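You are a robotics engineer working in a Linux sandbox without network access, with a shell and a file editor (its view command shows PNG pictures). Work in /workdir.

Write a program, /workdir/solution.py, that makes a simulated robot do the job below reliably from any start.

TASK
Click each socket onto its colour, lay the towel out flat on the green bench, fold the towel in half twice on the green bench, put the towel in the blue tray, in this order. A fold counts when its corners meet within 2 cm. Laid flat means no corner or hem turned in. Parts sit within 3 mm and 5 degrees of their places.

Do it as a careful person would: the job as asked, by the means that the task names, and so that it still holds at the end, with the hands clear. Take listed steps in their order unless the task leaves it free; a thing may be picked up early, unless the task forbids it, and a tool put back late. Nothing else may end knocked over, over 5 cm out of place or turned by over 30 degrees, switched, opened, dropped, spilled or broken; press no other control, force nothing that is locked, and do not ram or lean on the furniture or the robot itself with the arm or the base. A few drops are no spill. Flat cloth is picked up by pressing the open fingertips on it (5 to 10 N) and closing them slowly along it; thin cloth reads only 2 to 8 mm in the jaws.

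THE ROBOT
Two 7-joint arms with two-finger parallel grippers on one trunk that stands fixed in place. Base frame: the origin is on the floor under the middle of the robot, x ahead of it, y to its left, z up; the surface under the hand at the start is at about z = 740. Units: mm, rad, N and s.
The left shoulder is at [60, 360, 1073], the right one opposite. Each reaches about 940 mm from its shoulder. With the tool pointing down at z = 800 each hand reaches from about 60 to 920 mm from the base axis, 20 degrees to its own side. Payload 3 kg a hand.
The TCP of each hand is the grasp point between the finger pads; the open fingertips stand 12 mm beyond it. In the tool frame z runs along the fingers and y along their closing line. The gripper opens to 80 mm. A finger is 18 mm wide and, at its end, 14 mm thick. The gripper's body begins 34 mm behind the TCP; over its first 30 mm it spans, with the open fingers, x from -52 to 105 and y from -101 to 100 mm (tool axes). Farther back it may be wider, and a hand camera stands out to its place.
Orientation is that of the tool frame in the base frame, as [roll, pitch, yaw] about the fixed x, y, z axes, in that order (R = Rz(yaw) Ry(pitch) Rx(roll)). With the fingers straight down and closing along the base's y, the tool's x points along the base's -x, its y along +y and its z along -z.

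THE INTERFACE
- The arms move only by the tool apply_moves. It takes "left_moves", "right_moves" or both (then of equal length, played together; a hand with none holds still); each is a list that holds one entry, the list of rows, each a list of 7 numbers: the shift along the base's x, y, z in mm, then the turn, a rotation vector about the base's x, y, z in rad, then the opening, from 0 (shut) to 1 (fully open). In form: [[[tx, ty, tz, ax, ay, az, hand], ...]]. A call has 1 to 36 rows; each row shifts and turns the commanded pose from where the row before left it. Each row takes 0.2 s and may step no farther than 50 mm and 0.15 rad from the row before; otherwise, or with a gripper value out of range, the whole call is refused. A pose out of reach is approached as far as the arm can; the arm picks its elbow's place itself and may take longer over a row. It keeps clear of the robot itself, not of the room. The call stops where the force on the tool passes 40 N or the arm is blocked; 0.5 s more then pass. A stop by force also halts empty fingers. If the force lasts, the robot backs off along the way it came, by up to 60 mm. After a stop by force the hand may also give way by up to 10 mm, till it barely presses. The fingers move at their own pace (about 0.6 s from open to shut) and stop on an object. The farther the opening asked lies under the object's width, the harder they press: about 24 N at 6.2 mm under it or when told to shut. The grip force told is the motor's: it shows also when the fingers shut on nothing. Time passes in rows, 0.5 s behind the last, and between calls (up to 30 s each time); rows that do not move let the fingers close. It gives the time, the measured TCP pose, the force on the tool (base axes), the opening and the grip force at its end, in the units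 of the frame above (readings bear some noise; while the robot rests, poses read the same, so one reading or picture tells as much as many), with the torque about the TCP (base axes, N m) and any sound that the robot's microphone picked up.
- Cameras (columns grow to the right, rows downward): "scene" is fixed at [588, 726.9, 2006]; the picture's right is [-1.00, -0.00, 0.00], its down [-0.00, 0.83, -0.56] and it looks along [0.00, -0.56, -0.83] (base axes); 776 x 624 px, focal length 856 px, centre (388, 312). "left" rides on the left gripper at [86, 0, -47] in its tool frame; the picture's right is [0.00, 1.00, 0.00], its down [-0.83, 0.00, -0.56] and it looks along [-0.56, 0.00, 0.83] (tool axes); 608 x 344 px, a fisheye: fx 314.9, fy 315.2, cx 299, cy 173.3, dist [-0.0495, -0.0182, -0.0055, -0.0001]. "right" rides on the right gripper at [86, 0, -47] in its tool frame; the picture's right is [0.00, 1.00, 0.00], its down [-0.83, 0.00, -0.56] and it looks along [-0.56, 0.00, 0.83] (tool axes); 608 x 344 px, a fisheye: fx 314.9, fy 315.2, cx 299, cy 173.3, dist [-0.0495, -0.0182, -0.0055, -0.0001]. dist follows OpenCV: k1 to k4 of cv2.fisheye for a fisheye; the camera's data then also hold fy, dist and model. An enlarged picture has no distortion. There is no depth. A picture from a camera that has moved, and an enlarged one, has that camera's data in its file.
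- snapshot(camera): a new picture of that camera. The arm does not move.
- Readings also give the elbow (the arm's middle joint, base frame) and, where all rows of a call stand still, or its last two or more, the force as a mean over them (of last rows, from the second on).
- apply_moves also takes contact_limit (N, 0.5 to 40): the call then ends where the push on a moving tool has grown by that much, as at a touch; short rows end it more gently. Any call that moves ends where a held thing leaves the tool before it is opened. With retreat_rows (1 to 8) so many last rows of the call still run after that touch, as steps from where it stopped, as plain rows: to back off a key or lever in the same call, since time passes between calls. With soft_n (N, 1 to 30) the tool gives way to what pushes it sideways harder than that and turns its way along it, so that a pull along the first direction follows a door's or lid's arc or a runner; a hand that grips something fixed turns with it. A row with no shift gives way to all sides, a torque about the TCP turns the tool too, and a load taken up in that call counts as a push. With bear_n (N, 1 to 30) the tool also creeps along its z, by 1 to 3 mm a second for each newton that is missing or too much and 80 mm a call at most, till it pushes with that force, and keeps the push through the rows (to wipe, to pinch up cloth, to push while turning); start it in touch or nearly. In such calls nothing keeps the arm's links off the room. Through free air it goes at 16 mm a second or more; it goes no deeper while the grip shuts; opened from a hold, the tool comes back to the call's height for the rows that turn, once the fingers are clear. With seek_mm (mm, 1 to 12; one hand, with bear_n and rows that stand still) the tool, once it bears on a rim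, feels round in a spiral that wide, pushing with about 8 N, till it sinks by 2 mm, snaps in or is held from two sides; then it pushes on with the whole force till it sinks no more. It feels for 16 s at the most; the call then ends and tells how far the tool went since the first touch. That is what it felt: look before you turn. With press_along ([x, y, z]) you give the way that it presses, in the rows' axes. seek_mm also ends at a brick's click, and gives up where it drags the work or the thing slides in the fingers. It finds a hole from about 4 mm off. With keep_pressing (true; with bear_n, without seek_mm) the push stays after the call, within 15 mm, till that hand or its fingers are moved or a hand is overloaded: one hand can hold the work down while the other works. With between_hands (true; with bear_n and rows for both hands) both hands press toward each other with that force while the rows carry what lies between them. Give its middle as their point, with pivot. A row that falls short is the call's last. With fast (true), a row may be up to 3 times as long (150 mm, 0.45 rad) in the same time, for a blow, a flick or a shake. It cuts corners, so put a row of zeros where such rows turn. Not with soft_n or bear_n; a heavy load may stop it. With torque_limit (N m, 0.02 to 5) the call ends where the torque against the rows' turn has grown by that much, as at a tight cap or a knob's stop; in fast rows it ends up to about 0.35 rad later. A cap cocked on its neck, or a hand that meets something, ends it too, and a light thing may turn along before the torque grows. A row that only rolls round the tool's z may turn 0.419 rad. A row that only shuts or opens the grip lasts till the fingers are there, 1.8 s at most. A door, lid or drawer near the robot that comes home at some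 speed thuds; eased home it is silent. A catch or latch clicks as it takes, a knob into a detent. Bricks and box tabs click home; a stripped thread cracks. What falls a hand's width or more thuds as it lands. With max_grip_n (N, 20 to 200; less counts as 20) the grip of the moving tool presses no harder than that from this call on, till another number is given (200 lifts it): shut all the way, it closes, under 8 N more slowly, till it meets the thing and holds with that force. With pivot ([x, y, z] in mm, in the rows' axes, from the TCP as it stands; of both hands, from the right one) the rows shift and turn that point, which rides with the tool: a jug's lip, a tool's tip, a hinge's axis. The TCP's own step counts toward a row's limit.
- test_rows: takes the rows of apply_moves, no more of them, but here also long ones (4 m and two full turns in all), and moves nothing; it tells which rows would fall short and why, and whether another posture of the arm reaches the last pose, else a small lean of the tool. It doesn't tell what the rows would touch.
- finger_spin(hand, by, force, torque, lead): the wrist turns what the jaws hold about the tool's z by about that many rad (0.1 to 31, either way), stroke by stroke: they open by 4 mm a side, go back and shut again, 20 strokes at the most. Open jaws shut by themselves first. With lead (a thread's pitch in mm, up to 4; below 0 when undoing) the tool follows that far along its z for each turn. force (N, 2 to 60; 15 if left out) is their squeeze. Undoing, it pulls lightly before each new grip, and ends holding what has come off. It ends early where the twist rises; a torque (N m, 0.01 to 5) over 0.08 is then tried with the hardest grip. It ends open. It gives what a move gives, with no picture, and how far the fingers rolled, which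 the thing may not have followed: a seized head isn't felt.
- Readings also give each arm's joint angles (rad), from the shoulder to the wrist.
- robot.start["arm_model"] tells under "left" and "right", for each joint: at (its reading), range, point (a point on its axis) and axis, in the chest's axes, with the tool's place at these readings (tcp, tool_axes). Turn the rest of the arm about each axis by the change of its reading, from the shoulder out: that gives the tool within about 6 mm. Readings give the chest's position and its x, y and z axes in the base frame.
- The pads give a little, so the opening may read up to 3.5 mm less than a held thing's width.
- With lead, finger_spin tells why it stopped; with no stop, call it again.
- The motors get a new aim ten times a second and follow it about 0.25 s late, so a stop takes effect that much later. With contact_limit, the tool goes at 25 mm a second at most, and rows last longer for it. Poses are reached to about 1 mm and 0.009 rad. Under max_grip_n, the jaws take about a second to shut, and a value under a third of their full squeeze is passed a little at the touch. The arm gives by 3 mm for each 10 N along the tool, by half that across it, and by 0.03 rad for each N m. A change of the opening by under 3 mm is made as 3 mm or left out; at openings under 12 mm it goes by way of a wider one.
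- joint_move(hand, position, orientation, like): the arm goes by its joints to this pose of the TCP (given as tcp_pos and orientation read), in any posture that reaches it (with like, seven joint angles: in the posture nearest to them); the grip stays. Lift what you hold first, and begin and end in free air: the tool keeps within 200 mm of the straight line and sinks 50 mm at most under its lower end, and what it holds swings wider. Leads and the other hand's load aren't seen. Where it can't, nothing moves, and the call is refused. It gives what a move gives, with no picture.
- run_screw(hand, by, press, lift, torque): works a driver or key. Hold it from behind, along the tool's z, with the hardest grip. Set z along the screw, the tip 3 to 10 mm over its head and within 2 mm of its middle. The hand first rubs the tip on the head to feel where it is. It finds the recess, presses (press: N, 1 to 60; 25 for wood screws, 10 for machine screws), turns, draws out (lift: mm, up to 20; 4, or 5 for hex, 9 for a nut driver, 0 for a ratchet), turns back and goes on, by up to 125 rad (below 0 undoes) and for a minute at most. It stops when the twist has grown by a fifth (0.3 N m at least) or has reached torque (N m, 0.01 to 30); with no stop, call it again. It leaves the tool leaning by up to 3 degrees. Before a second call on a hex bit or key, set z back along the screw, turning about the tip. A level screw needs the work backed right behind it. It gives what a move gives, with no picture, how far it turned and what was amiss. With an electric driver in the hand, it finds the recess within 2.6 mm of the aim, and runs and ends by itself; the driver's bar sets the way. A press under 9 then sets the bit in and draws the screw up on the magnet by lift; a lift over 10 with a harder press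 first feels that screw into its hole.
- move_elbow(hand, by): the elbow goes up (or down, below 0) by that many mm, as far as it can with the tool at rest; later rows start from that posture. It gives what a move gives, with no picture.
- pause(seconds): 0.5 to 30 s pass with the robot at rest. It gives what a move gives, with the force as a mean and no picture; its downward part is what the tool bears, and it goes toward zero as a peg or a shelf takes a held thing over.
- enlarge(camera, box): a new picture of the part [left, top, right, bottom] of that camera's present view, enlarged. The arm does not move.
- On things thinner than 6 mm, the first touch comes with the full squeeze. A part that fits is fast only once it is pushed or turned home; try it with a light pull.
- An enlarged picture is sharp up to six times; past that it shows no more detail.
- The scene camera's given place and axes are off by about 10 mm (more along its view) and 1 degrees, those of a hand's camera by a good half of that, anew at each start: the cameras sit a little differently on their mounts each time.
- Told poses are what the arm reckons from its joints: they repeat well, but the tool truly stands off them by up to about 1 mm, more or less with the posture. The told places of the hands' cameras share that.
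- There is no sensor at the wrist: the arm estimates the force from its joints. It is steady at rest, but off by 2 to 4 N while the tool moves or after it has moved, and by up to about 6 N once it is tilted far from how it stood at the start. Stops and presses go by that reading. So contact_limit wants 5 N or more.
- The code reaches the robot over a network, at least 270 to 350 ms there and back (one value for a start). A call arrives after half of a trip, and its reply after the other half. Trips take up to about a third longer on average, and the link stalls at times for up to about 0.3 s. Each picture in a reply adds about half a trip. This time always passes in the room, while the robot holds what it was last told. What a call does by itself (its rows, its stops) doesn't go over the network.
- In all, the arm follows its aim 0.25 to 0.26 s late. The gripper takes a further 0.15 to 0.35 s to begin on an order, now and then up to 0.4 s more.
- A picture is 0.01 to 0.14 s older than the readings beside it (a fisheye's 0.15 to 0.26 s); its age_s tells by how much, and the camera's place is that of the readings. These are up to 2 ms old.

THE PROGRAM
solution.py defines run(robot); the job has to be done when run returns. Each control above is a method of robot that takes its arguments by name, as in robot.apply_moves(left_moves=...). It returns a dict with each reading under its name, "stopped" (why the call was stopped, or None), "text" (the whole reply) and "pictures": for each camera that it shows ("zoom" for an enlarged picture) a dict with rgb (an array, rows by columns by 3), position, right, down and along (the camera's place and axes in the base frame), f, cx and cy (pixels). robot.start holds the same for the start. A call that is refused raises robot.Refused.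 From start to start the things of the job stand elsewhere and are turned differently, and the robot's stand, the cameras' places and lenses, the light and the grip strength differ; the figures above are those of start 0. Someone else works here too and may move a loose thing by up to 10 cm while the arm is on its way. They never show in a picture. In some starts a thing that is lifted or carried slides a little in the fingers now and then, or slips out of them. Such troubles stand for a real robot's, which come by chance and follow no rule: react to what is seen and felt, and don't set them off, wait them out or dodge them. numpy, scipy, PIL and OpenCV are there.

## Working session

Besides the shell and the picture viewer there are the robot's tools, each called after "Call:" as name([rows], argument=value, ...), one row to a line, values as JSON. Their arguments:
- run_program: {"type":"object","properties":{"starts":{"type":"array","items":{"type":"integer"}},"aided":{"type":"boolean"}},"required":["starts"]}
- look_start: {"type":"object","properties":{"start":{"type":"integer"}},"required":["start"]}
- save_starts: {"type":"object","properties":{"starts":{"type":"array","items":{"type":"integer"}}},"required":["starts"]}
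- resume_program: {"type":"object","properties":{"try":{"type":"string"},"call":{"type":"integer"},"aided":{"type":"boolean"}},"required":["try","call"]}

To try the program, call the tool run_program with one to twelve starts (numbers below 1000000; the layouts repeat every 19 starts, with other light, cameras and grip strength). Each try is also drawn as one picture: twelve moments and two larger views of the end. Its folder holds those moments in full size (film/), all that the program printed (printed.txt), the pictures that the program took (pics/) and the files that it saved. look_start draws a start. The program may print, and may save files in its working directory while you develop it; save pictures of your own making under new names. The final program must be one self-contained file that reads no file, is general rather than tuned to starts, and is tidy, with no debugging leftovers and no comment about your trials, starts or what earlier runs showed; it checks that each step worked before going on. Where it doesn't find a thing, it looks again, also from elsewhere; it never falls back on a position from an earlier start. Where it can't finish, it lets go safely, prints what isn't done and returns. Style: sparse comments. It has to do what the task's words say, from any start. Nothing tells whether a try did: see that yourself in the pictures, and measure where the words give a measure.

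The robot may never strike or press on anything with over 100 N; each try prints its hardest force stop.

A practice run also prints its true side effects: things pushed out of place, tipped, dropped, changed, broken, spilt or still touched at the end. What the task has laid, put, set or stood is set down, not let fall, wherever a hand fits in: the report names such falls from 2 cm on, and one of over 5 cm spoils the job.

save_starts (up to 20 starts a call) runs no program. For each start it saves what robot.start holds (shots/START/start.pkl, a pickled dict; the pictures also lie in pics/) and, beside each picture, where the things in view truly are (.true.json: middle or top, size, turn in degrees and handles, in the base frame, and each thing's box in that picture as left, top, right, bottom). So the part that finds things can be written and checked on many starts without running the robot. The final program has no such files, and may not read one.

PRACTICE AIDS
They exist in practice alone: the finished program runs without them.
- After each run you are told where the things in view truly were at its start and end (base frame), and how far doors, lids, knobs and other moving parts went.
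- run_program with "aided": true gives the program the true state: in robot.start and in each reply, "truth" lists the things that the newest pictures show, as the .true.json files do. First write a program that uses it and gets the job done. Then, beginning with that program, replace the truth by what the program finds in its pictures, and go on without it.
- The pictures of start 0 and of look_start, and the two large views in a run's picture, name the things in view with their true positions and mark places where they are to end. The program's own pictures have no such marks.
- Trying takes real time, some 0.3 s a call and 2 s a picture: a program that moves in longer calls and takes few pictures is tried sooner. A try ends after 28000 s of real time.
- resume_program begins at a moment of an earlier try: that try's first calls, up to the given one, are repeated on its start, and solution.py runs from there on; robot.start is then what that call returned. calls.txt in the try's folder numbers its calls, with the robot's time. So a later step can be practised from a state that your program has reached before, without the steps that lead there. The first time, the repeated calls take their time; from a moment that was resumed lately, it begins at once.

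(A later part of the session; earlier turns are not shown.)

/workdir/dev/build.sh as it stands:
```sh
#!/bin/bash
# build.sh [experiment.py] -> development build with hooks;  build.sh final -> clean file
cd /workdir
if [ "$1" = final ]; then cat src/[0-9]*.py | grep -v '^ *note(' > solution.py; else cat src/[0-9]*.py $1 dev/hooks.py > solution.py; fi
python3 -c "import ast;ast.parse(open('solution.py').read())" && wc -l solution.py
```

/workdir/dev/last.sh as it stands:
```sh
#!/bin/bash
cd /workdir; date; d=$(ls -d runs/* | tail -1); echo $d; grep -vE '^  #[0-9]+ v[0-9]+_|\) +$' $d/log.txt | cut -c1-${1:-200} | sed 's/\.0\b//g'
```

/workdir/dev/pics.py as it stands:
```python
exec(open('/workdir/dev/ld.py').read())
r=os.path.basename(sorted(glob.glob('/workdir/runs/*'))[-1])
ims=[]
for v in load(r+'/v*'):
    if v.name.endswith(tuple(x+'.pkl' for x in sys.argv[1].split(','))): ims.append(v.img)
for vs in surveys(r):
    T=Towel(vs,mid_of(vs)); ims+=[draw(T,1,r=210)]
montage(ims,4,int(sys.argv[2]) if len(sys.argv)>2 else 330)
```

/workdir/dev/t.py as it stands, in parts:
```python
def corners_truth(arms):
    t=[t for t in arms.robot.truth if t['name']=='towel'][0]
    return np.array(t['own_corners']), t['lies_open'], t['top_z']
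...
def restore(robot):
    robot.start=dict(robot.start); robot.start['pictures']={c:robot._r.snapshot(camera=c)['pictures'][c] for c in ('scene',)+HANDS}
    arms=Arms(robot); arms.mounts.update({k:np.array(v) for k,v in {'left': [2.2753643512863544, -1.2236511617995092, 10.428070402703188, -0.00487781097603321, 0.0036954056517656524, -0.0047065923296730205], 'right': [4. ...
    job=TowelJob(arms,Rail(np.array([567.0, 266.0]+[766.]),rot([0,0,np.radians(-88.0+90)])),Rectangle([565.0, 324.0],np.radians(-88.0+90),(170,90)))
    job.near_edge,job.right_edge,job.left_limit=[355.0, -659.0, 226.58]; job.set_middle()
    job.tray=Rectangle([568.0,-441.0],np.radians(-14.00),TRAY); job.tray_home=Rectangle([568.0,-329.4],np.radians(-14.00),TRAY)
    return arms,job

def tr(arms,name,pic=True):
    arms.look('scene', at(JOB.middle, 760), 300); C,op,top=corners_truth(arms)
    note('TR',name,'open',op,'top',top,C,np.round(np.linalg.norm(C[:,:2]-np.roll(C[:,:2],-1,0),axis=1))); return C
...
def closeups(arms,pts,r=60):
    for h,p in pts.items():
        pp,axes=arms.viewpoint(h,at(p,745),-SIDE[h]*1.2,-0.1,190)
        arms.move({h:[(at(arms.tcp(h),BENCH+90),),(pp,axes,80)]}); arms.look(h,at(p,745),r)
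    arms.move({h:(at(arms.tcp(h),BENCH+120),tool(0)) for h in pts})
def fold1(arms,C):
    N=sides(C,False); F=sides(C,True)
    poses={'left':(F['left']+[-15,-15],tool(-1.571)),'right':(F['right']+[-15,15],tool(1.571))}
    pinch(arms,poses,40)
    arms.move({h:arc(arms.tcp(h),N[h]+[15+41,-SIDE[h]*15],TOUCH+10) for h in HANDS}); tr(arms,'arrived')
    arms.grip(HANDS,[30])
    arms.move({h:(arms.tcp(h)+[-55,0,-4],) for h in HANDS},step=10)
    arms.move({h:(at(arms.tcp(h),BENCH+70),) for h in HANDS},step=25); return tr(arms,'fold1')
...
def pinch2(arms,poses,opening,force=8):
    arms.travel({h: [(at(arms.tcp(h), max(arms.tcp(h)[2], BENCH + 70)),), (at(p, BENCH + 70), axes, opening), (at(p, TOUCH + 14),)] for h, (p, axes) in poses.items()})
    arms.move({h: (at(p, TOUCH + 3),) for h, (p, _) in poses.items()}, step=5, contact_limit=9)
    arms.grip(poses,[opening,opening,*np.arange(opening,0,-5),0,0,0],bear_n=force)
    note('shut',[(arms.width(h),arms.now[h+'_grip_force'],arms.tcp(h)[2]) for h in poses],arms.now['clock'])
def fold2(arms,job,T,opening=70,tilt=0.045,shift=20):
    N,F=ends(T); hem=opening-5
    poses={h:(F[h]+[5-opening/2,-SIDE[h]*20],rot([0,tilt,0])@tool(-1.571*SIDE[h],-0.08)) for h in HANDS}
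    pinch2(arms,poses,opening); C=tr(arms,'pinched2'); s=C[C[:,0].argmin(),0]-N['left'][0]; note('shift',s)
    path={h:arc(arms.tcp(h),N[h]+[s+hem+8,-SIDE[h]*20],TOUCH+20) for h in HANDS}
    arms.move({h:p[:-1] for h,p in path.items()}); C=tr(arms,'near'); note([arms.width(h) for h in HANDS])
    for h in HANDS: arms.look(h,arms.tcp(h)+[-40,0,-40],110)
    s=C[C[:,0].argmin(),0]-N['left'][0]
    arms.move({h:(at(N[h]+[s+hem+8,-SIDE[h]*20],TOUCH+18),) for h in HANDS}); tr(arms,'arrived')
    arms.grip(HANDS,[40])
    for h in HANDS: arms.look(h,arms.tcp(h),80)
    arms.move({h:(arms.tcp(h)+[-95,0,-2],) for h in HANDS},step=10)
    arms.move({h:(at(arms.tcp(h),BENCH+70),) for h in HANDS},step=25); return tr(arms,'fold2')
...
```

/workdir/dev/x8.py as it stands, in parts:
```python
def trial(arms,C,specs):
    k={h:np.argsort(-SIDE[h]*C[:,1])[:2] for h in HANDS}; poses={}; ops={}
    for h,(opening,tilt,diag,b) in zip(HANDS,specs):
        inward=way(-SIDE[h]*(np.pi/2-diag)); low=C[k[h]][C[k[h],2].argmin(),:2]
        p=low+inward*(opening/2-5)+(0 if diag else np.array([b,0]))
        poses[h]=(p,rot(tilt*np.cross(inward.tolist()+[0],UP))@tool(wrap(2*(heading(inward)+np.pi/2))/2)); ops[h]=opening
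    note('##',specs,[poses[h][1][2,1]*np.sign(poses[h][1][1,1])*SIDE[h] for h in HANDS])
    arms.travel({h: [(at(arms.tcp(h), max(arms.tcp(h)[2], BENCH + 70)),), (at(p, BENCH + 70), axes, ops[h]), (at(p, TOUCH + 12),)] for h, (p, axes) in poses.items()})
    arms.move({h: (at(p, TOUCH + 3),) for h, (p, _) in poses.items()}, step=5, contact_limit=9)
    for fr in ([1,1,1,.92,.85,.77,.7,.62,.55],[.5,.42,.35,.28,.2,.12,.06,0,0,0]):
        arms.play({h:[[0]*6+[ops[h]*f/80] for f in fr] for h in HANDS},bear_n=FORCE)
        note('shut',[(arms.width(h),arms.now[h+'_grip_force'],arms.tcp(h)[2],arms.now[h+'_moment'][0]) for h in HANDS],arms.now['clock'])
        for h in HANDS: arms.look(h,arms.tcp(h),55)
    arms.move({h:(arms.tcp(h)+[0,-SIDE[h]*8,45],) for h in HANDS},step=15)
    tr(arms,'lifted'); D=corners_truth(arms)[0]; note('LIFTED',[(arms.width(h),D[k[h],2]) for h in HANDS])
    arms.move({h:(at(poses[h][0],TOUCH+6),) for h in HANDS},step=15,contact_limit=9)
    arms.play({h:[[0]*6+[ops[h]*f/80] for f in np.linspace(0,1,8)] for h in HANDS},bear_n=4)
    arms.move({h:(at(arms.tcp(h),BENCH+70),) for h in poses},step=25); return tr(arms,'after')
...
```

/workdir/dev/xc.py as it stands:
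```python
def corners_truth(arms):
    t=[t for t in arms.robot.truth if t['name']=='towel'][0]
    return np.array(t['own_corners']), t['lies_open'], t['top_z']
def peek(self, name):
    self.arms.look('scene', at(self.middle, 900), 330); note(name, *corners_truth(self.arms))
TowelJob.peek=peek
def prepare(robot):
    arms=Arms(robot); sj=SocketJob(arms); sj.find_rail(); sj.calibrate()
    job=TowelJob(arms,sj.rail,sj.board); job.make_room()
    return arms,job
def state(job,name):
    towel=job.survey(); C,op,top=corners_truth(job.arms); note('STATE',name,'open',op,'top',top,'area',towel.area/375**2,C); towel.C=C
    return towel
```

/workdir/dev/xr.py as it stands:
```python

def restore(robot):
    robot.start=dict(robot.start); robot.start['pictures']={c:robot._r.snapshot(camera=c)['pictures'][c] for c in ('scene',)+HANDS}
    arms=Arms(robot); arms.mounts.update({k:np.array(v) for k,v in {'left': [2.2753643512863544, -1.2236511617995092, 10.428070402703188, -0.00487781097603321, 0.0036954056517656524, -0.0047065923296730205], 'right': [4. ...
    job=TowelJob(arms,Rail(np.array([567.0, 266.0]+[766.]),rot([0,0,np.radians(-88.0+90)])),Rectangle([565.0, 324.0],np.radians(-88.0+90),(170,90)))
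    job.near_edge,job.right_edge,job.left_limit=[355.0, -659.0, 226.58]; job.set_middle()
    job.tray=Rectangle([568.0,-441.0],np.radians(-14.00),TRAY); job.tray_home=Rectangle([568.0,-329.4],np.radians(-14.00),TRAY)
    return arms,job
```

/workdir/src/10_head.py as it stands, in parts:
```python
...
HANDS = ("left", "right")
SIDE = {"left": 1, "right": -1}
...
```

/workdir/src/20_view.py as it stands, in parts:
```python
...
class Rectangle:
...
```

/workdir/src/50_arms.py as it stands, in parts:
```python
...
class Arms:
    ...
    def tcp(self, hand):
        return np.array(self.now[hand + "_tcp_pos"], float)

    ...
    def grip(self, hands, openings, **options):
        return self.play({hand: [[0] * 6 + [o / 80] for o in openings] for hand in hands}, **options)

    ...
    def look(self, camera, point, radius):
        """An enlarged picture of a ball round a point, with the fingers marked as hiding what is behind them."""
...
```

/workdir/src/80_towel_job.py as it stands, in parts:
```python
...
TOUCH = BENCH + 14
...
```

```bash
cd /workdir; dev/last.sh; python3 dev/pics.py fold2,run 330
```

```text
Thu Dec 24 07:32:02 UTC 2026
runs/024_start13
  #3 t=416 19 {'bear_n': 8} (l [747.5,88.1,755] (-2 -1 1) 5.10 2) (r [755.8,-61,754.6] (0 0 1) 6.10 24) stopped in row 16 (left hand): the held thing left the tool; the commanded pose is now the m
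shut ((5.10 1.70 755.00) (6.10 23.90 754.60)) 416.00
TR pinched2 open 0.43 top 774.00 [[439,109,741],[439,103,754],[749,93,755],[749,91,750]] [6,310,2,311]
shift 42.40
TR near open 0.27 top 812.00 [[439,109,741],[439,103,754],[530,79,793],[530,78,788]] [6,94,1,96]
(3.70 6.10)
TR arrived open 0.27 top 790.00 [[439,109,741],[438,104,754],[514,79,772],[513,78,767]] [5,80,1,80]
TR fold2 open 0.27 top 768.00 [[439,109,741],[438,104,754],[447,70,760],[486,74,765]] [5,35,39,59]
straightened left [-0.09,-0.34,0.58,2.28,0.2,1.16,-0.52] [0.52,-0.28,0.01,2.29,0,1.13,-0.35] 1.74
STATE f2 open 0.27 top 768.00 area 0.27 [[439,109,741],[438,104,754],[447,70,760],[486,74,765]]
BOX [532.9,7.1] [197.8,209] 0.00
shut ((10.40 31.60 755.70)) 453.90
TR hang open 0.09 top 958.00 [[540,93,741],[515,84,749],[514,57,760],[504,43,798]] [27,27,17,62]
7.40
TR end open 0.22 top 800.00 [[479,-319,745],[430,-343,765],[446,-351,781],[489,-362,800]] [55,18,44,44]
real time 275.75
```

View /workdir/dev/v.png

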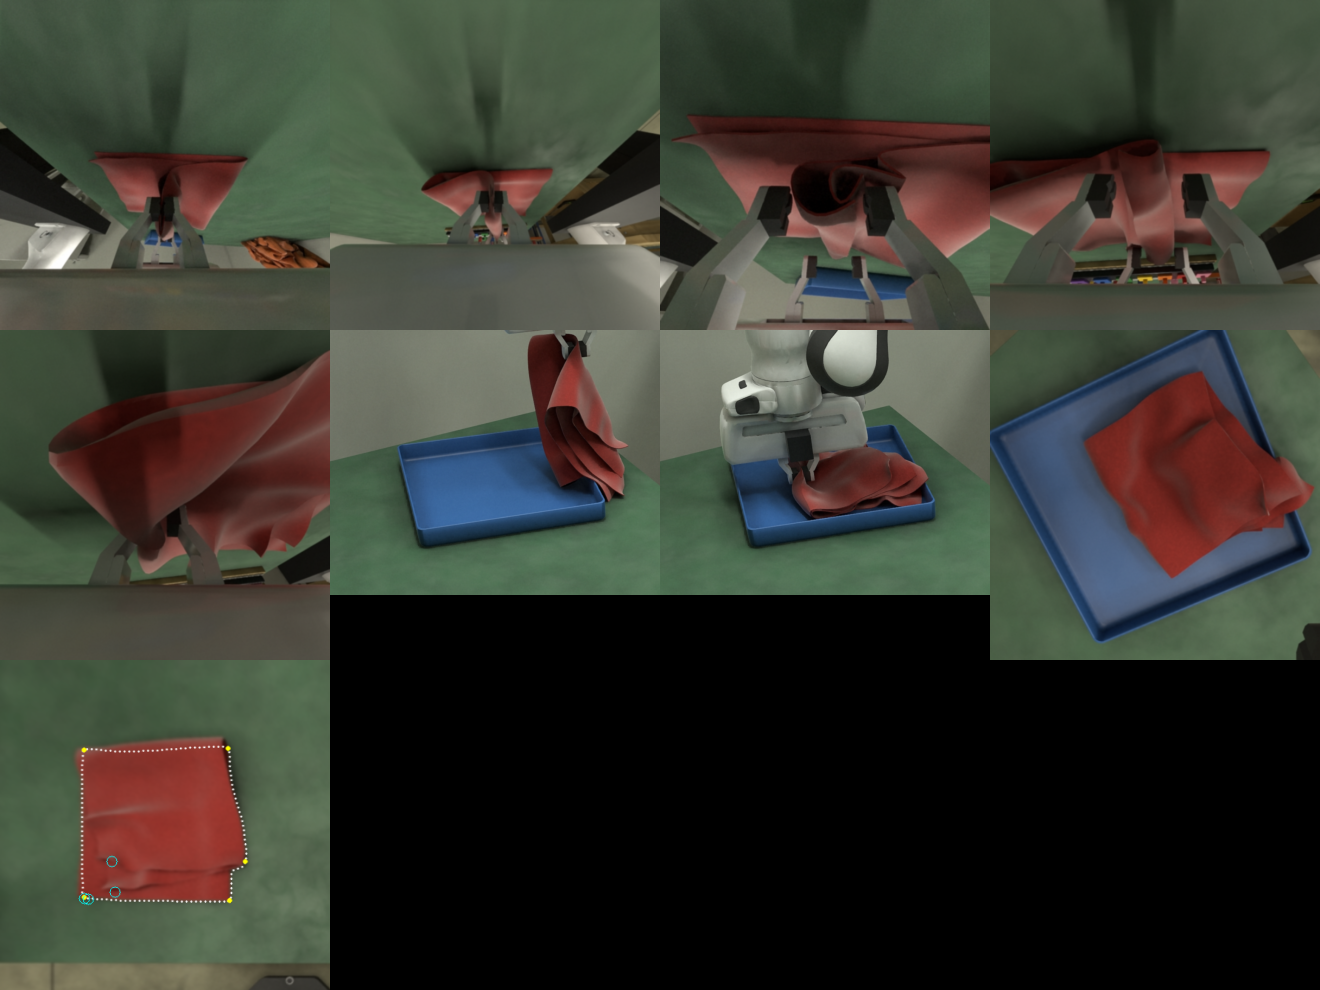

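```bash
cd /workdir; python3 - <<'E'
s=open('dev/xp.py').read()
s=s.replace("""    arms.grip(poses,[opening,opening,*np.arange(opening,0,-5),0,0,0],bear_n=force)
""","""    if arms.grip(poses,[opening,opening,*np.arange(opening,0,-5),0,0,0],bear_n=force): arms.grip(poses,[0]*4,bear_n=force)
""")
s=s.replace("arms.tcp(h)+[-95,0,-2]","arms.tcp(h)+[-hem-25,0,-2]").replace("arms.grip(HANDS,[40])","arms.grip(HANDS,[30])").replace("-SIDE[h]*20],TOUCH+18)","-SIDE[h]*20],TOUCH+14)")
s=s.replace("    pinch2(arms,poses,opening); C=tr(arms,'pinched2')","    pinch2(arms,poses,opening); [arms.look(h,arms.tcp(h),55) for h in HANDS]; C=tr(arms,'pinched2')")
s=s.replace("    for h in HANDS: arms.look(h,arms.tcp(h)+[-40,0,-40],110)\n","")
s=s.replace("    for h in HANDS: arms.look(h,arms.tcp(h),80)\n","    for h in HANDS: arms.look(h,arms.tcp(h),55)\n")
open('dev/xp.py','w').write(s)
E
cat > dev/x7.py <<'E'
def run(robot):
    global JOB
    arms,job=restore(robot); JOB=job
    class T:
        box=lambda: Rectangle([590.8,5.7],0.041,[187.4,94.6])
    fold2(arms,job,T,opening=46,tilt=0.04)
    closeups(arms,{'left':corners_truth(arms)[0][0],'right':corners_truth(arms)[0][0]-[0,185,0]})
E
cat dev/xc.py dev/xr.py dev/xp.py dev/x7.py > dev/t.py; dev/build.sh dev/t.py
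```

```text
1535 solution.py
```

Call:
resume_program(try="021_start13", call=195, aided=true)

```text
start 13: the program ran to its end; ended at 445 s after 24 calls; force stops 0; side effects: towel tray was pushed out of place; picture: runs/025_start13/film.png
truly, at the start (base frame, mm): socket rail middle [567.0, 266.0, 763.0], turned -88.0 degrees; banded socket middle [473.0, 328.0, 768.0], turned -43.0 degrees; banded socket middle [581.0, 314.0, 768.0], turned -178.0 degrees; banded socket middle [732.0, 360.0, 768.0], turned -90.0 degrees; banded socket middle [666.0, 349.0, 768.0], turned 136.0 degrees; banded socket middle [592.0, 442.0, 750.0], turned -162.0 degrees; banded socket middle [548.0, 406.0, 768.0], turned 83.0 degrees; banded socket middle [673.0, 403.0, 768.0], turned -176.0 degrees; banded socket middle [487.0, 453.0, 754.0], turned -169.0 degrees; towel middle [610.0, -14.0, 761.0], its own corners [[638.0, -51.0, 741.0], [716.0, 42.0, 744.0], [564.0, 52.0, 741.0], [540.0, -132.0, 741.0]], 26% lying open; green bench top [770.0, -10.0, 740.0], turned -90.0 degrees; towel tray top [568.0, -329.0, 744.0], turned -104.0 degrees; blue tray middle [568.0, -329.0, 755.0], turned -104.0 degrees; socket board middle [565.0, 324.0, 746.0], turned -88.0 degrees
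truly, at the end (base frame, mm): socket rail middle [567.0, 266.0, 763.0], turned -88.0 degrees; banded socket middle [473.0, 328.0, 768.0], turned -43.0 degrees; banded socket middle [611.0, 392.0, 768.0], turned -177.0 degrees; banded socket middle [732.0, 360.0, 768.0], turned -90.0 degrees; banded socket middle [666.0, 349.0, 768.0], turned 136.0 degrees; banded socket middle [592.0, 442.0, 750.0], turned -162.0 degrees; banded socket middle [548.0, 406.0, 768.0], turned 83.0 degrees; banded socket middle [673.0, 403.0, 768.0], turned -176.0 degrees; banded socket middle [487.0, 453.0, 754.0], turned -169.0 degrees; towel middle [511.0, 1.0, 744.0], its own corners [[421.0, 93.0, 741.0], [424.0, 88.0, 755.0], [420.0, 81.0, 754.0], [435.0, 71.0, 764.0]], 27% lying open; green bench top [770.0, -10.0, 740.0], turned -90.0 degrees; towel tray top [567.0, -441.0, 744.0], turned -104.0 degrees; socket board middle [565.0, 324.0, 746.0], turned -88.0 degrees; blue tray middle [567.0, -441.0, 755.0], turned -104.0 degrees
```

```bash
cd /workdir; dev/last.sh; python3 dev/pics.py fold2,listcomp,closeups 330
```

```text
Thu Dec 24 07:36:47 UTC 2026
runs/025_start13
shut ((6.40 10.00 754.80) (3.30 32.40 754.70)) 423.10
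TR pinched2 open 0.48 top 763.00 [[420,89,741],[422,85,754],[760,96,747],[760,93,741]] [4,338,3,340]
shift 20.32
TR near open 0.27 top 801.00 [[420,89,741],[421,85,754],[490,83,786],[489,79,778]] [4,69,4,70]
(4.60 2.80)
TR arrived open 0.27 top 775.00 [[422,93,741],[424,89,754],[471,82,761],[471,78,753]] [4,48,4,51]
TR fold2 open 0.27 top 764.00 [[421,93,741],[424,88,755],[420,81,754],[435,71,764]] [6,8,18,26]
real time 105.35
```

View /workdir/dev/v.png

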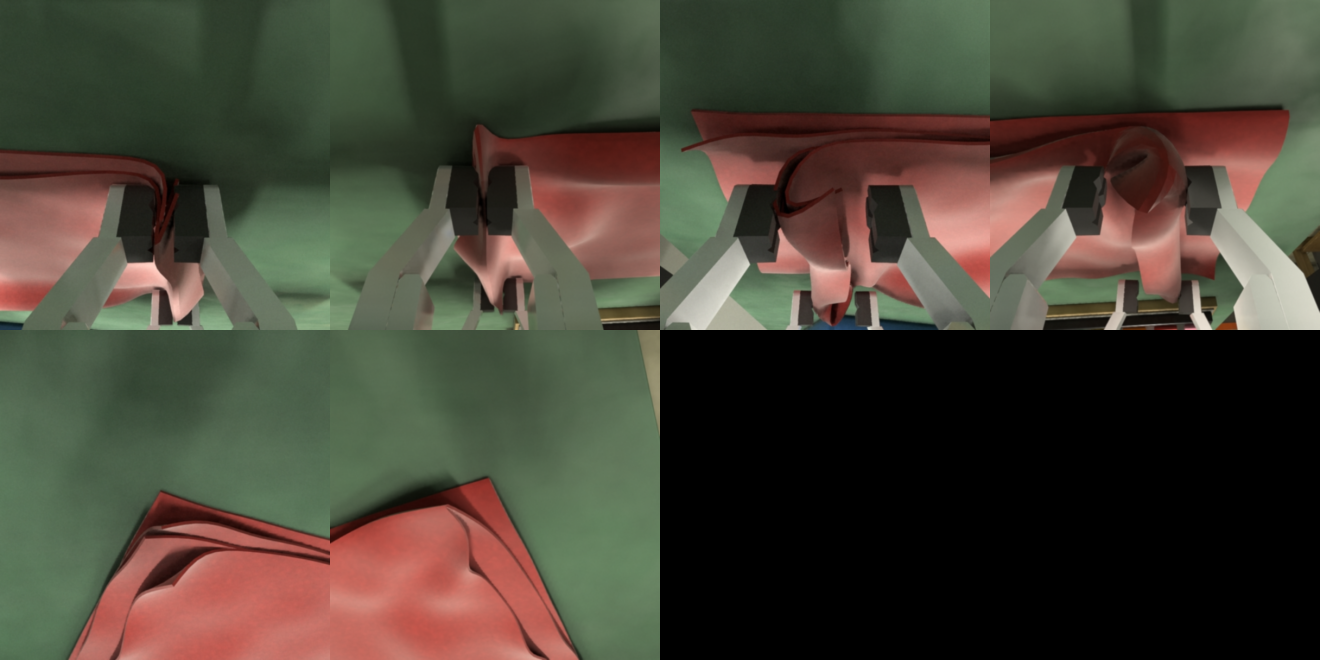

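```bash
cd /workdir && ls && wc -l src/* dev/*.py && cat src/10_head.py src/20_view.py
```

```text
dev
pics
runs
shots
solution.py
src
start0
    85 src/10_head.py
   168 src/20_view.py
   157 src/30_rail.py
   138 src/40_sockets.py
   197 src/50_arms.py
   415 src/60_socket_job.py
    62 src/70_cloth.py
   176 src/80_towel_job.py
    65 dev/base.py
    41 dev/hooks.py
    25 dev/layouts.py
    40 dev/ld.py
    11 dev/mont.py
     8 dev/pics.py
    20 dev/state.py
    96 dev/t.py
    12 dev/tab.py
    54 dev/x1.py
     6 dev/x2.py
     2 dev/x3.py
    28 dev/x4.py
    18 dev/x5.py
    31 dev/x6.py
     7 dev/x7.py
    25 dev/x8.py
    85 dev/x_core.py
    13 dev/xc.py
    67 dev/xp.py
     9 dev/xr.py
  2061 total
"""Clicks the sockets onto their rail, then spreads the towel, folds it twice and lays it in the tray.

Units are mm, rad and N in the robot's base frame.
"""
from itertools import islice, permutations, product

import cv2
import numpy as np
from scipy.ndimage import gaussian_filter1d, minimum_filter1d
from scipy.optimize import least_squares
from scipy.spatial.transform import Rotation

HANDS = ("left", "right")
SIDE = {"left": 1, "right": -1}
BENCH = 740.0
UP = np.array([0.0, 0.0, 1.0])
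DOWN = np.diag([-1.0, 1.0, -1.0])
SQUARE = np.array([[1.0, 1], [-1, 1], [-1, -1], [1, -1]])


class Trouble(Exception):
    """A step did not work out; it may be tried again."""


def rot(vector):
    return Rotation.from_rotvec(vector).as_matrix()


def rotvec(matrix):
    return Rotation.from_matrix(matrix).as_rotvec()


def tool(yaw=0.0, pitch=0.0):
    """Fingers down, turned by yaw; a positive pitch lifts the camera."""
    return rot([0, 0, yaw]) @ rot([0, pitch, 0]) @ DOWN


def norm(v):
    return float(np.linalg.norm(v))


def unit(v):
    v = np.asarray(v, float)
    return v / (np.linalg.norm(v, axis=-1, keepdims=True) + 1e-12)


def at(xy, z):
    return np.array([xy[0], xy[1], z], float)


def heading(v):
    return float(np.arctan2(v[1], v[0]))


def way(angle):
    return np.array([np.cos(angle), np.sin(angle)])


def across(v):
    return np.array([-v[1], v[0]])


def wrap(angle):
    return (angle + np.pi) % (2 * np.pi) - np.pi


def frame_along(z, x=(1.0, 0.0, 0.0)):
    """A frame with the given z axis whose x axis is as near to x as can be."""
    z = unit(z)
    y = np.cross(z, x)
    if norm(y) < 1e-6:
        y = np.cross(z, [0, 1.0, 0])
    y = unit(y)
    return np.column_stack([np.cross(y, z), y, z])


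def turn_between(a, b):
    """The least turn, as a rotation vector, that takes direction a to direction b."""
    return unit(np.cross(a, b)) * np.arccos(np.clip(a @ b, -1, 1))


def box_corners(low, high):
    return np.array([[x, y, z] for x in (low[0], high[0]) for y in (low[1], high[1]) for z in (low[2], high[2])], float)


# ---------------------------------------------------------------- pictures

COLOURS = ("pink", "red", "orange", "yellow", "green", "blue", "purple", "white")
HUES = ((347, 16, 0.18, 0.72), (3, 12, 0.55, 9), (24, 12, 0.58, 9), (48, 14, 0.55, 9),
        (122, 30, 0.42, 9), (218, 24, 0.35, 9), (272, 32, 0.2, 9))


def ramp(x, low, high):
    return np.clip((x - low) / (high - low), 0, 1)


def hue_sat_val(rgb):
    hsv = cv2.cvtColor(np.asarray(rgb, np.float32).reshape(-1, 1, 3) / 255, cv2.COLOR_RGB2HSV)
    return np.moveaxis(hsv.reshape(np.shape(rgb)), -1, 0)


def likeness(rgb, colour):
    """How well pixels match one of COLOURS, from 0 to 1."""
    hue, sat, val = hue_sat_val(rgb)
    if COLOURS[colour] == "white":
        return ramp(sat, 0.3, 0.2) * ramp(val, 0.15, 0.3)
    middle, spread, palest, deepest = HUES[colour]
    off = np.abs((hue - middle + 180) % 360 - 180)
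    return (ramp(off, spread, spread / 2) * ramp(sat, palest - 0.06, palest + 0.06)
            * ramp(sat, deepest + 0.06, deepest - 0.06) * ramp(val, 0.05, 0.1))


def blur(image, sigma):
    return cv2.GaussianBlur(np.asarray(image, np.float32), (0, 0), sigma)


def disc(radius):
    return cv2.getStructuringElement(cv2.MORPH_ELLIPSE, (2 * int(radius) + 1,) * 2)


def lattice(reach, step):
    line = np.arange(-reach, reach + step / 2, step)
    return np.stack(np.meshgrid(line, line, [0.0]), -1).reshape(-1, 3)


def camera_pose(picture):
    return np.array(picture["position"], float), np.column_stack([picture["right"], picture["down"], picture["along"]])


class View:
    """A picture without distortion; mount is the camera's error as a shift and a turn in its own axes."""

    def __init__(self, picture, camera, mount):
        self.camera = camera
        self.img = blur(picture["rgb"], 0.8)
        self.told = camera_pose(picture)
        self.f = picture["f"]
        self.centre = np.array([picture["cx"], picture["cy"]]) - 0.5
        self.free = np.ones(self.img.shape[:2], np.float32)
        self.fields = {}
        self.set_mount(mount)

    def set_mount(self, mount):
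        p, axes = self.told
        self.p, self.axes = p + axes @ mount[:3], axes @ rot(mount[3:])

    def project(self, points):
        q = (np.asarray(points, float) - self.p) @ self.axes
        return self.centre + self.f * q[..., :2] / np.maximum(q[..., 2:], 1e-3)

    def scale(self, point):
        """Pixels per mm at a point."""
        return self.f / max((point - self.p) @ self.axes[:, 2], 20.0)

    def hide(self, points):
        """Leaves out the part of the picture that a convex thing covers."""
        uv = np.clip(self.project(points), -9999, 9999).astype(np.int32)
        cv2.fillConvexPoly(self.free, cv2.convexHull(uv), 0)

    def sample(self, uv, image=None):
        image = self.img if image is None else image
        flat = np.clip(uv.reshape(-1, 2), -9, 9999).astype(np.float32)
        grid = np.resize(flat, (-(-len(flat) // 1024), 1024, 2))
        out = cv2.remap(image, grid, None, cv2.INTER_LINEAR)
        return out.reshape((-1,) + image.shape[2:])[:len(flat)].reshape(uv.shape[:-1] + image.shape[2:])

    def sees(self, points):
        return self.sample(self.project(points), self.free)

    def flatten(self, grid, z):
        """The picture laid onto a level plane, and where that plane is in view."""
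        uv = self.project(grid.points(z))
        return self.sample(uv), self.sample(uv, self.free)

    def edge_field(self, sigma):
        """The way of the edges at each pixel (as a doubled angle), whatever their contrast."""
        sigma = max(round(2 * sigma) / 2, 0.5)
        if sigma not in self.fields:
            self.fields[sigma] = blur(edge_ways(blur(self.img, 0.3 + sigma / 3)), sigma) * self.free[..., None]
        return self.fields[sigma]


def edge_ways(image):
    gx, gy = (cv2.Sobel(image, cv2.CV_32F, *d, scale=0.125) for d in ((1, 0), (0, 1)))
    xx, yy, xy = (gx * gx).sum(2), (gy * gy).sum(2), (gx * gy).sum(2)
    return np.dstack([xx - yy, 2 * xy]) / (xx + yy + 12)[..., None]


class Grid:
    """A map of a rectangle of the bench: rows run along x, columns along y."""

    def __init__(self, low, high, cell):
        self.low, self.cell = np.array(low[:2], float), cell
        self.xy = np.stack(np.meshgrid(*(np.arange(a, b, cell) for a, b in zip(low[:2], high[:2])), indexing="ij"), -1)
        self.shape = self.xy.shape[:2]

    def points(self, z):
        return np.dstack([self.xy, np.full(self.shape, z)])

    def pixel(self, xy):
        return ((np.asarray(xy)[..., :2] - self.low) / self.cell)[..., ::-1]

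    def place(self, pixel):
        return self.low + np.asarray(pixel, float)[..., ::-1] * self.cell

    def paint(self, outline):
        mask = np.zeros(self.shape, np.uint8)
        cv2.fillPoly(mask, [np.round(self.pixel(outline)).astype(np.int32)], 1)
        return mask > 0

    def peaks(self, score, count, apart):
        score, found = score.copy(), []
        while len(found) < count and score.max() > 0:
            found.append(self.xy[np.unravel_index(score.argmax(), self.shape)])
            score[np.linalg.norm(self.xy - found[-1], axis=2) < apart] = 0
        return found

    def find_rectangle(self, evidence, half, headings):
        """The middle and heading of the rectangle with the most evidence in it and the least round it."""
        reach = int(np.hypot(*half) / self.cell + 8)
        around = Grid([-reach * self.cell] * 2, [(reach + 0.5) * self.cell] * 2, self.cell)
        best = (-np.inf, None, 0.0)
        for angle in headings:
            out = (np.abs(around.xy @ np.column_stack([way(angle), across(way(angle))])) - half).max(2)
            kernel = np.clip(-out / self.cell, -1, 1) * (out < 15) * np.where(out > -15, 1, 0.2)
            score = cv2.filter2D(np.float32(evidence), -1, np.float32(kernel / np.abs(kernel).sum()), borderType=0)
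            if score.max() > best[0]:
                best = (score.max(), self.xy[np.unravel_index(score.argmax(), self.shape)], angle)
        return Rectangle(best[1], best[2], half), best[0]


class Rectangle:
    def __init__(self, middle, angle, half):
        self.middle, self.angle, self.half = np.array(middle, float), angle, np.array(half, float)
        self.axes = np.column_stack([way(angle), across(way(angle))])

    def outline(self, margin=0.0):
        return self.middle + SQUARE * (self.half + margin) @ self.axes.T

    def rim(self, z):
        corners = self.outline()
        return np.array([at(xy, z) for xy in np.linspace(corners, np.roll(corners, 1, 0), 50).reshape(-1, 2)])

    def outside(self, xy):
        """How far points lie outside; negative within."""
        return (np.abs((np.asarray(xy)[..., :2] - self.middle) @ self.axes) - self.half).max(-1)


def bench_likeness(rgb):
    hue, sat, val = hue_sat_val(rgb)
    return ramp(np.abs(hue - 128), 55, 42) * ramp(sat, 0.12, 0.2) * ramp(val, 0.04, 0.08)
```

```bash
cd /workdir && cat src/50_arms.py src/70_cloth.py
```

```text
# ---------------------------------------------------------------- the arms

def bearing(hand, p):
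    return heading([p[0] - 60, p[1] - 360 * SIDE[hand]])


def wrist_angle(hand, p, yaw):
    """The yaw as the wrist would turn to it, and how far that is from the middle of its range."""
    middle = bearing(hand, p) - 0.785 * SIDE[hand]
    return middle + wrap(yaw - middle), abs(wrap(yaw - middle))


def lean_and_yaw(hand, p, axes):
    lean = turn_between(-UP, axes[:, 2])
    return np.r_[lean, wrist_angle(hand, p, heading(-(rot(-lean) @ axes)[:, 0]))[0]]


def skeleton(hand, p, axes):
    """Balls (x, y, z, radius) that stand for an arm with its elbow up, and how far its wrist is from its shoulder."""
    shoulder = np.array([60.0, 360 * SIDE[hand], 1073])
    flange = p - 207 * axes[:, 2]
    wrist = flange + 88 * unit(np.cross(axes[:, 2], np.cross(shoulder - flange, axes[:, 2])))
    span = norm(wrist - shoulder)
    along = np.clip((span ** 2 + 327 ** 2 - 393 ** 2) / (2 * span), -327, 327)
    frame = frame_along(wrist - shoulder, UP)
    elbow = shoulder + frame @ [np.sqrt(327 ** 2 - along ** 2), 0, along]
    limbs = ((p + axes @ [0, -75, -65], p + axes @ [0, 75, -65], 32), (p, p + axes @ [85, 0, -80], 30),
             (p - 130 * axes[:, 2], p - 230 * axes[:, 2], 55), (flange, wrist, 62), (wrist, elbow, 72), (elbow, shoulder, 70))
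    return np.concatenate([np.c_[np.linspace(a, b, 8), [radius] * 8] for a, b, radius in limbs]), span


def in_reach(hand, p, axes):
    return 228 < skeleton(hand, p, axes)[1] < 703


def arms_apart(poses):
    """The least distance between the arms at these poses."""
    a, b = (skeleton(hand, *poses[hand][:2])[0] for hand in HANDS)
    return (np.linalg.norm(a[:, None, :3] - b[:, :3], axis=2) - a[:, 3:] - b[:, 3]).min()


def clearance(p, axes, opening, obstacles):
    """The least distance of the gripper from the bench and from a cloud of points."""
    gap = opening / 2
    boxes = np.array([[[-9, gap, -20], [9, gap + 15, 12.5]], [[-13, gap, -34], [13, gap + 30, -17]],
                      [[-24, 0, -150], [24, 102, -34]], [[-52, 0, -150], [-24, 50, -49]],
                      [[24, 0, -150], [96, 30, -50]], [[24, 0, -150], [106, 30, -62]]])
    local = (obstacles - p) @ axes
    local[:, 1] = np.abs(local[:, 1])
    outside = np.maximum(np.maximum(boxes[:, :1] - local, local - boxes[:, 1:]), 0)
    corners = np.concatenate([box_corners(low * [1, 0, 1] - high * [0, 1, 0], high) for low, high in boxes])
    return min(np.linalg.norm(outside, axis=2).min(initial=99), (p + corners @ axes.T)[:, 2].min() - BENCH + 3)


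class Arms:
    """Both arms and the cameras. A goal is (position, axes, opening in mm); None or nothing keeps what is."""

    def __init__(self, robot):
        self.robot, self.now = robot, robot.start
        self.opening = {hand: min(80.0, self.width(hand)) for hand in HANDS}
        self.mounts = {camera: np.zeros(6) for camera in ("scene",) + HANDS}
        self.eyes = {}
        for hand in HANDS:
            p, axes = self.pose(hand)
            eye, eye_axes = camera_pose(robot.start["pictures"][hand])
            self.eyes[hand] = (axes.T @ (eye - p), axes.T @ eye_axes)

    def pose(self, hand):
        return self.tcp(hand), Rotation.from_euler("xyz", self.now[hand + "_orientation"]).as_matrix()

    def tcp(self, hand):
        return np.array(self.now[hand + "_tcp_pos"], float)

    def width(self, hand):
        return self.now[hand + "_gripper_width"]

    def plan(self, goals, step):
        goals = {hand: g if isinstance(g, list) else [g] for hand, g in goals.items()}
        state = {hand: (*self.pose(hand), self.opening[hand]) for hand in goals}
        rows = {hand: [] for hand in goals}
        for legs in zip(*goals.values()):
            spans, count = {}, 1
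            for hand, leg in zip(goals, legs):
                old = state[hand]
                new = state[hand] = tuple(o if n is None else n for o, n in zip(old, (*leg, None, None)))
                a, b = lean_and_yaw(hand, *old[:2]), lean_and_yaw(hand, *new[:2])
                spans[hand] = (new[0] - old[0], a, b)
                count = max(count, norm(new[0] - old[0]) / step, (norm(b[:3] - a[:3]) + abs(b[3] - a[3])) / 0.14)
            count = int(np.ceil(count))
            for hand, (shift, a, b) in spans.items():
                turns = [rot(q[:3]) @ tool(q[3]) for q in np.linspace(a, b, count + 1)]
                rows[hand] += [[*shift / count, *rotvec(s @ r.T), state[hand][2] / 80] for r, s in zip(turns, turns[1:])]
        return rows

    def play(self, rows, **options):
        """Plays the rows; gives the reason if they were stopped."""
        for first in range(0, len(next(iter(rows.values()))), 36):
            part = {hand: [[float(x) for x in row] for row in r[first:first + 36]] for hand, r in rows.items()}
            self.now = self.robot.apply_moves(**{hand + "_moves": [r] for hand, r in part.items()}, **options)
            self.opening.update({hand: 80 * r[-1][6] for hand, r in part.items()})
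            if self.now["stopped"]:
                return self.now["stopped"]
        return None

    def move(self, goals, step=45.0, **options):
        return self.play(self.plan(goals, step), **options)

    def go(self, hand, *goals, step=45.0):
        """A move of one hand that has to arrive."""
        self.travel({hand: list(goals)}, step)

    def travel(self, goals, step=45.0):
        ends = {hand: [goal[0] for goal in legs if goal[0] is not None][-1] for hand, legs in goals.items()}
        for _ in range(2):
            stopped = self.move(goals, step)
            miss = max(norm(self.tcp(hand) - end) for hand, end in ends.items())
            if stopped or miss < 3 or miss > 20:
                break
            goals = {hand: (end,) for hand, end in ends.items()}
        if stopped or miss > 6:
            raise Trouble(f"a hand did not get through: {stopped or 'out of reach'}")

    def grip(self, hands, openings, **options):
        return self.play({hand: [[0] * 6 + [o / 80] for o in openings] for hand in hands}, **options)

    def wait(self, seconds):
        self.now = self.robot.pause(seconds=seconds)

    def reaches(self, hand, *goals):
        """Whether the last goal is in reach by way of the others."""
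        steps = np.array(self.plan({hand: list(goals)}, 45.0)[hand])
        rows = []
        for part in np.array_split(steps, min(len(steps), 36)):
            turn = np.linalg.multi_dot([np.eye(3)] + [rot(row[3:6]) for row in part[::-1]])
            rows.append([float(x) for x in (*part[:, :3].sum(0), *rotvec(turn), 1)])
        try:
            return "would fall short" not in self.robot.test_rows(**{hand + "_moves": [rows]})["text"]
        except self.robot.Refused:
            return False

    def rise(self, hand, z):
        if self.tcp(hand)[2] < z:
            self.move({hand: (at(self.tcp(hand), z),)})

    def park(self, *hands):
        """Takes hands up and aside, out of each other's way."""
        self.move({hand: [(at(self.tcp(hand), max(self.tcp(hand)[2], BENCH + 150)),),
                          (at((400, 560 * SIDE[hand]), BENCH + 330), tool(), 80)] for hand in hands})

    def straighten(self, hand):
        """Brings an arm whose elbow has wandered back to the upright posture; the hand has to be in free air."""
        p, axes = self.pose(hand)
        joints, side, aim = self.now[hand + "_joint angles"], SIDE[hand], bearing(hand, p)
        elbow = skeleton(hand, p, axes)[0][39, :3]
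        if norm(elbow - self.now[hand + "_elbow"]) < 60 and abs(joints[2]) < 1.2:
            return
        lean = np.arctan2((elbow[:2] - [60, 360 * side]) @ way(aim), elbow[2] - 1073) - 0.255
        like = [-side * aim, lean, 0, joints[3], 0, np.pi - lean - joints[3], side * (lean_and_yaw(hand, p, axes)[3] - aim)]
        try:
            self.now = self.robot.joint_move(hand=hand, position=p.tolist(), orientation=self.now[hand + "_orientation"],
                                             like=[float(q) for q in like])
        except self.robot.Refused as refused:
            note("REFUSED", refused)
            self.now = self.robot.move_elbow(hand=hand, by=300)
        note("straightened", hand, np.array(joints), np.array(self.now[hand + "_joint angles"]), norm(elbow - self.now[hand + "_elbow"]))

    def viewpoint(self, hand, point, yaw, pitch, distance):
        """The pose from which the hand's camera looks straight at a point."""
        axes = tool(yaw, pitch)
        eye, eye_axes = self.eyes[hand]
        return point - axes @ (eye + distance * eye_axes[:, 2]), axes

    def look(self, camera, point, radius):
        """An enlarged picture of a ball round a point, with the fingers marked as hiding what is behind them."""
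        picture = self.robot.start["pictures"][camera]
        eye, eye_axes = camera_pose(picture)
        if camera in HANDS:
            p, axes = self.pose(camera)
            eye, eye_axes = p + axes @ self.eyes[camera][0], axes @ self.eyes[camera][1]
        q = (point - eye) @ eye_axes
        off = np.arctan2(norm(q[:2]), q[2])
        off = off * (1 + picture["dist"][0] * off ** 2) if camera in HANDS else np.tan(off)
        size = np.array(picture["rgb"].shape[1::-1])
        half = picture["f"] * np.arctan2(radius, norm(q))
        middle = np.clip([picture["cx"], picture["cy"]] + picture["f"] * off * unit(q[:2]), 10, size - 10)
        box = np.r_[np.maximum(middle - half, 0), np.minimum(middle + half, size)]
        reply = self.robot.enlarge(camera=camera, box=[int(b) for b in box])
        view = View(reply["pictures"]["zoom"], camera, self.mounts[camera])
        if camera in HANDS:
            gap, margin = self.width(camera) / 2, 0.5 if self.mounts[camera].any() else 6.0
            finger = np.r_[box_corners([-9 - margin, gap - margin, -20], [9 + margin, gap + 15 + margin, 12 + margin]),
                           box_corners([-14, gap + 10, -40], [14, gap + 36, -34])]
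            for side in (1, -1):
                view.hide(p + finger * [1, side, 1] @ axes.T)
        return view


# ---------------------------------------------------------------- seeing the towel

CLOTH = BENCH + 1.5


def cloth_evidence(rgb):
    """Positive on the red towel, negative on the green bench and the blue tray."""
    r, g, b = np.moveaxis(rgb, -1, 0)
    red = np.clip((r - np.maximum(g, b)) / (r + g + 12) / 0.08, -1, 1)
    return np.where(red > 0, red * ramp((g - b) / (np.abs(r - b) + 6), 0.45, 0.3), red)


def largest_part(mask):
    outlines = cv2.findContours(np.uint8(mask), cv2.RETR_EXTERNAL, cv2.CHAIN_APPROX_NONE)[0]
    return max(outlines, key=cv2.contourArea)[:, 0] if outlines else np.zeros((1, 2), np.int32)


def even_outline(points):
    """A closed outline, anticlockwise and smoothed, with a point to each mm."""
    points = gaussian_filter1d(points, 1.5, axis=0, mode="wrap")
    if cv2.contourArea(np.float32(points), True) < 0:
        points = points[::-1]
    points = np.r_[points, points[:1]]
    run = np.r_[0, np.cumsum(np.linalg.norm(np.diff(points, axis=0), axis=1))]
    return np.column_stack([np.interp(np.arange(0, run[-1] + 1e-9), run, points[:, k]) for k in (0, 1)])


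class Tip:
    """A place where the towel sticks out."""

    def __init__(self, xy, inward, angle):
        self.xy, self.inward, self.angle = xy, inward, angle


class Towel:
    """The towel's footprint: what all views agree that it covers."""

    def __init__(self, views, middle, z=CLOTH):
        self.views = views
        self.grid = grid = Grid(middle - 380, middle + 380, 1.0)
        self.maps = [view.flatten(grid, z) for view in views]
        self.evidence = np.array([np.where(free > 0.9, cloth_evidence(rgb), np.nan) for rgb, free in self.maps])
        covered = (self.evidence > 0.5).any(0) & ~(self.evidence < 0).any(0)
        self.outline = even_outline(grid.place(largest_part(cv2.morphologyEx(np.uint8(covered), cv2.MORPH_OPEN, disc(1)))))
        self.mask = grid.paint(self.outline)
        self.area = float(self.mask.sum())
        self.middle = grid.xy[self.mask].mean(0)

    def tips(self):
        ahead, behind = (unit(np.roll(self.outline, n, 0) - self.outline) for n in (-22, 22))
        angle = (np.arctan2(behind[:, 1], behind[:, 0]) - np.arctan2(ahead[:, 1], ahead[:, 0])) % (2 * np.pi)
        found = []
        for k in np.flatnonzero((angle == minimum_filter1d(angle, 41, mode="wrap")) & (angle < 2.6)):
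            near = self.grid.xy[self.mask & (np.linalg.norm(self.grid.xy - self.outline[k], axis=2) < 45)]
            found.append(Tip(self.outline[k], unit(near.mean(0) - self.outline[k]), angle[k]))
        return found

    def box(self):
        middle, size, degrees = cv2.minAreaRect(np.float32(self.outline))
        return Rectangle(middle, np.radians(degrees), np.array(size) / 2)
```

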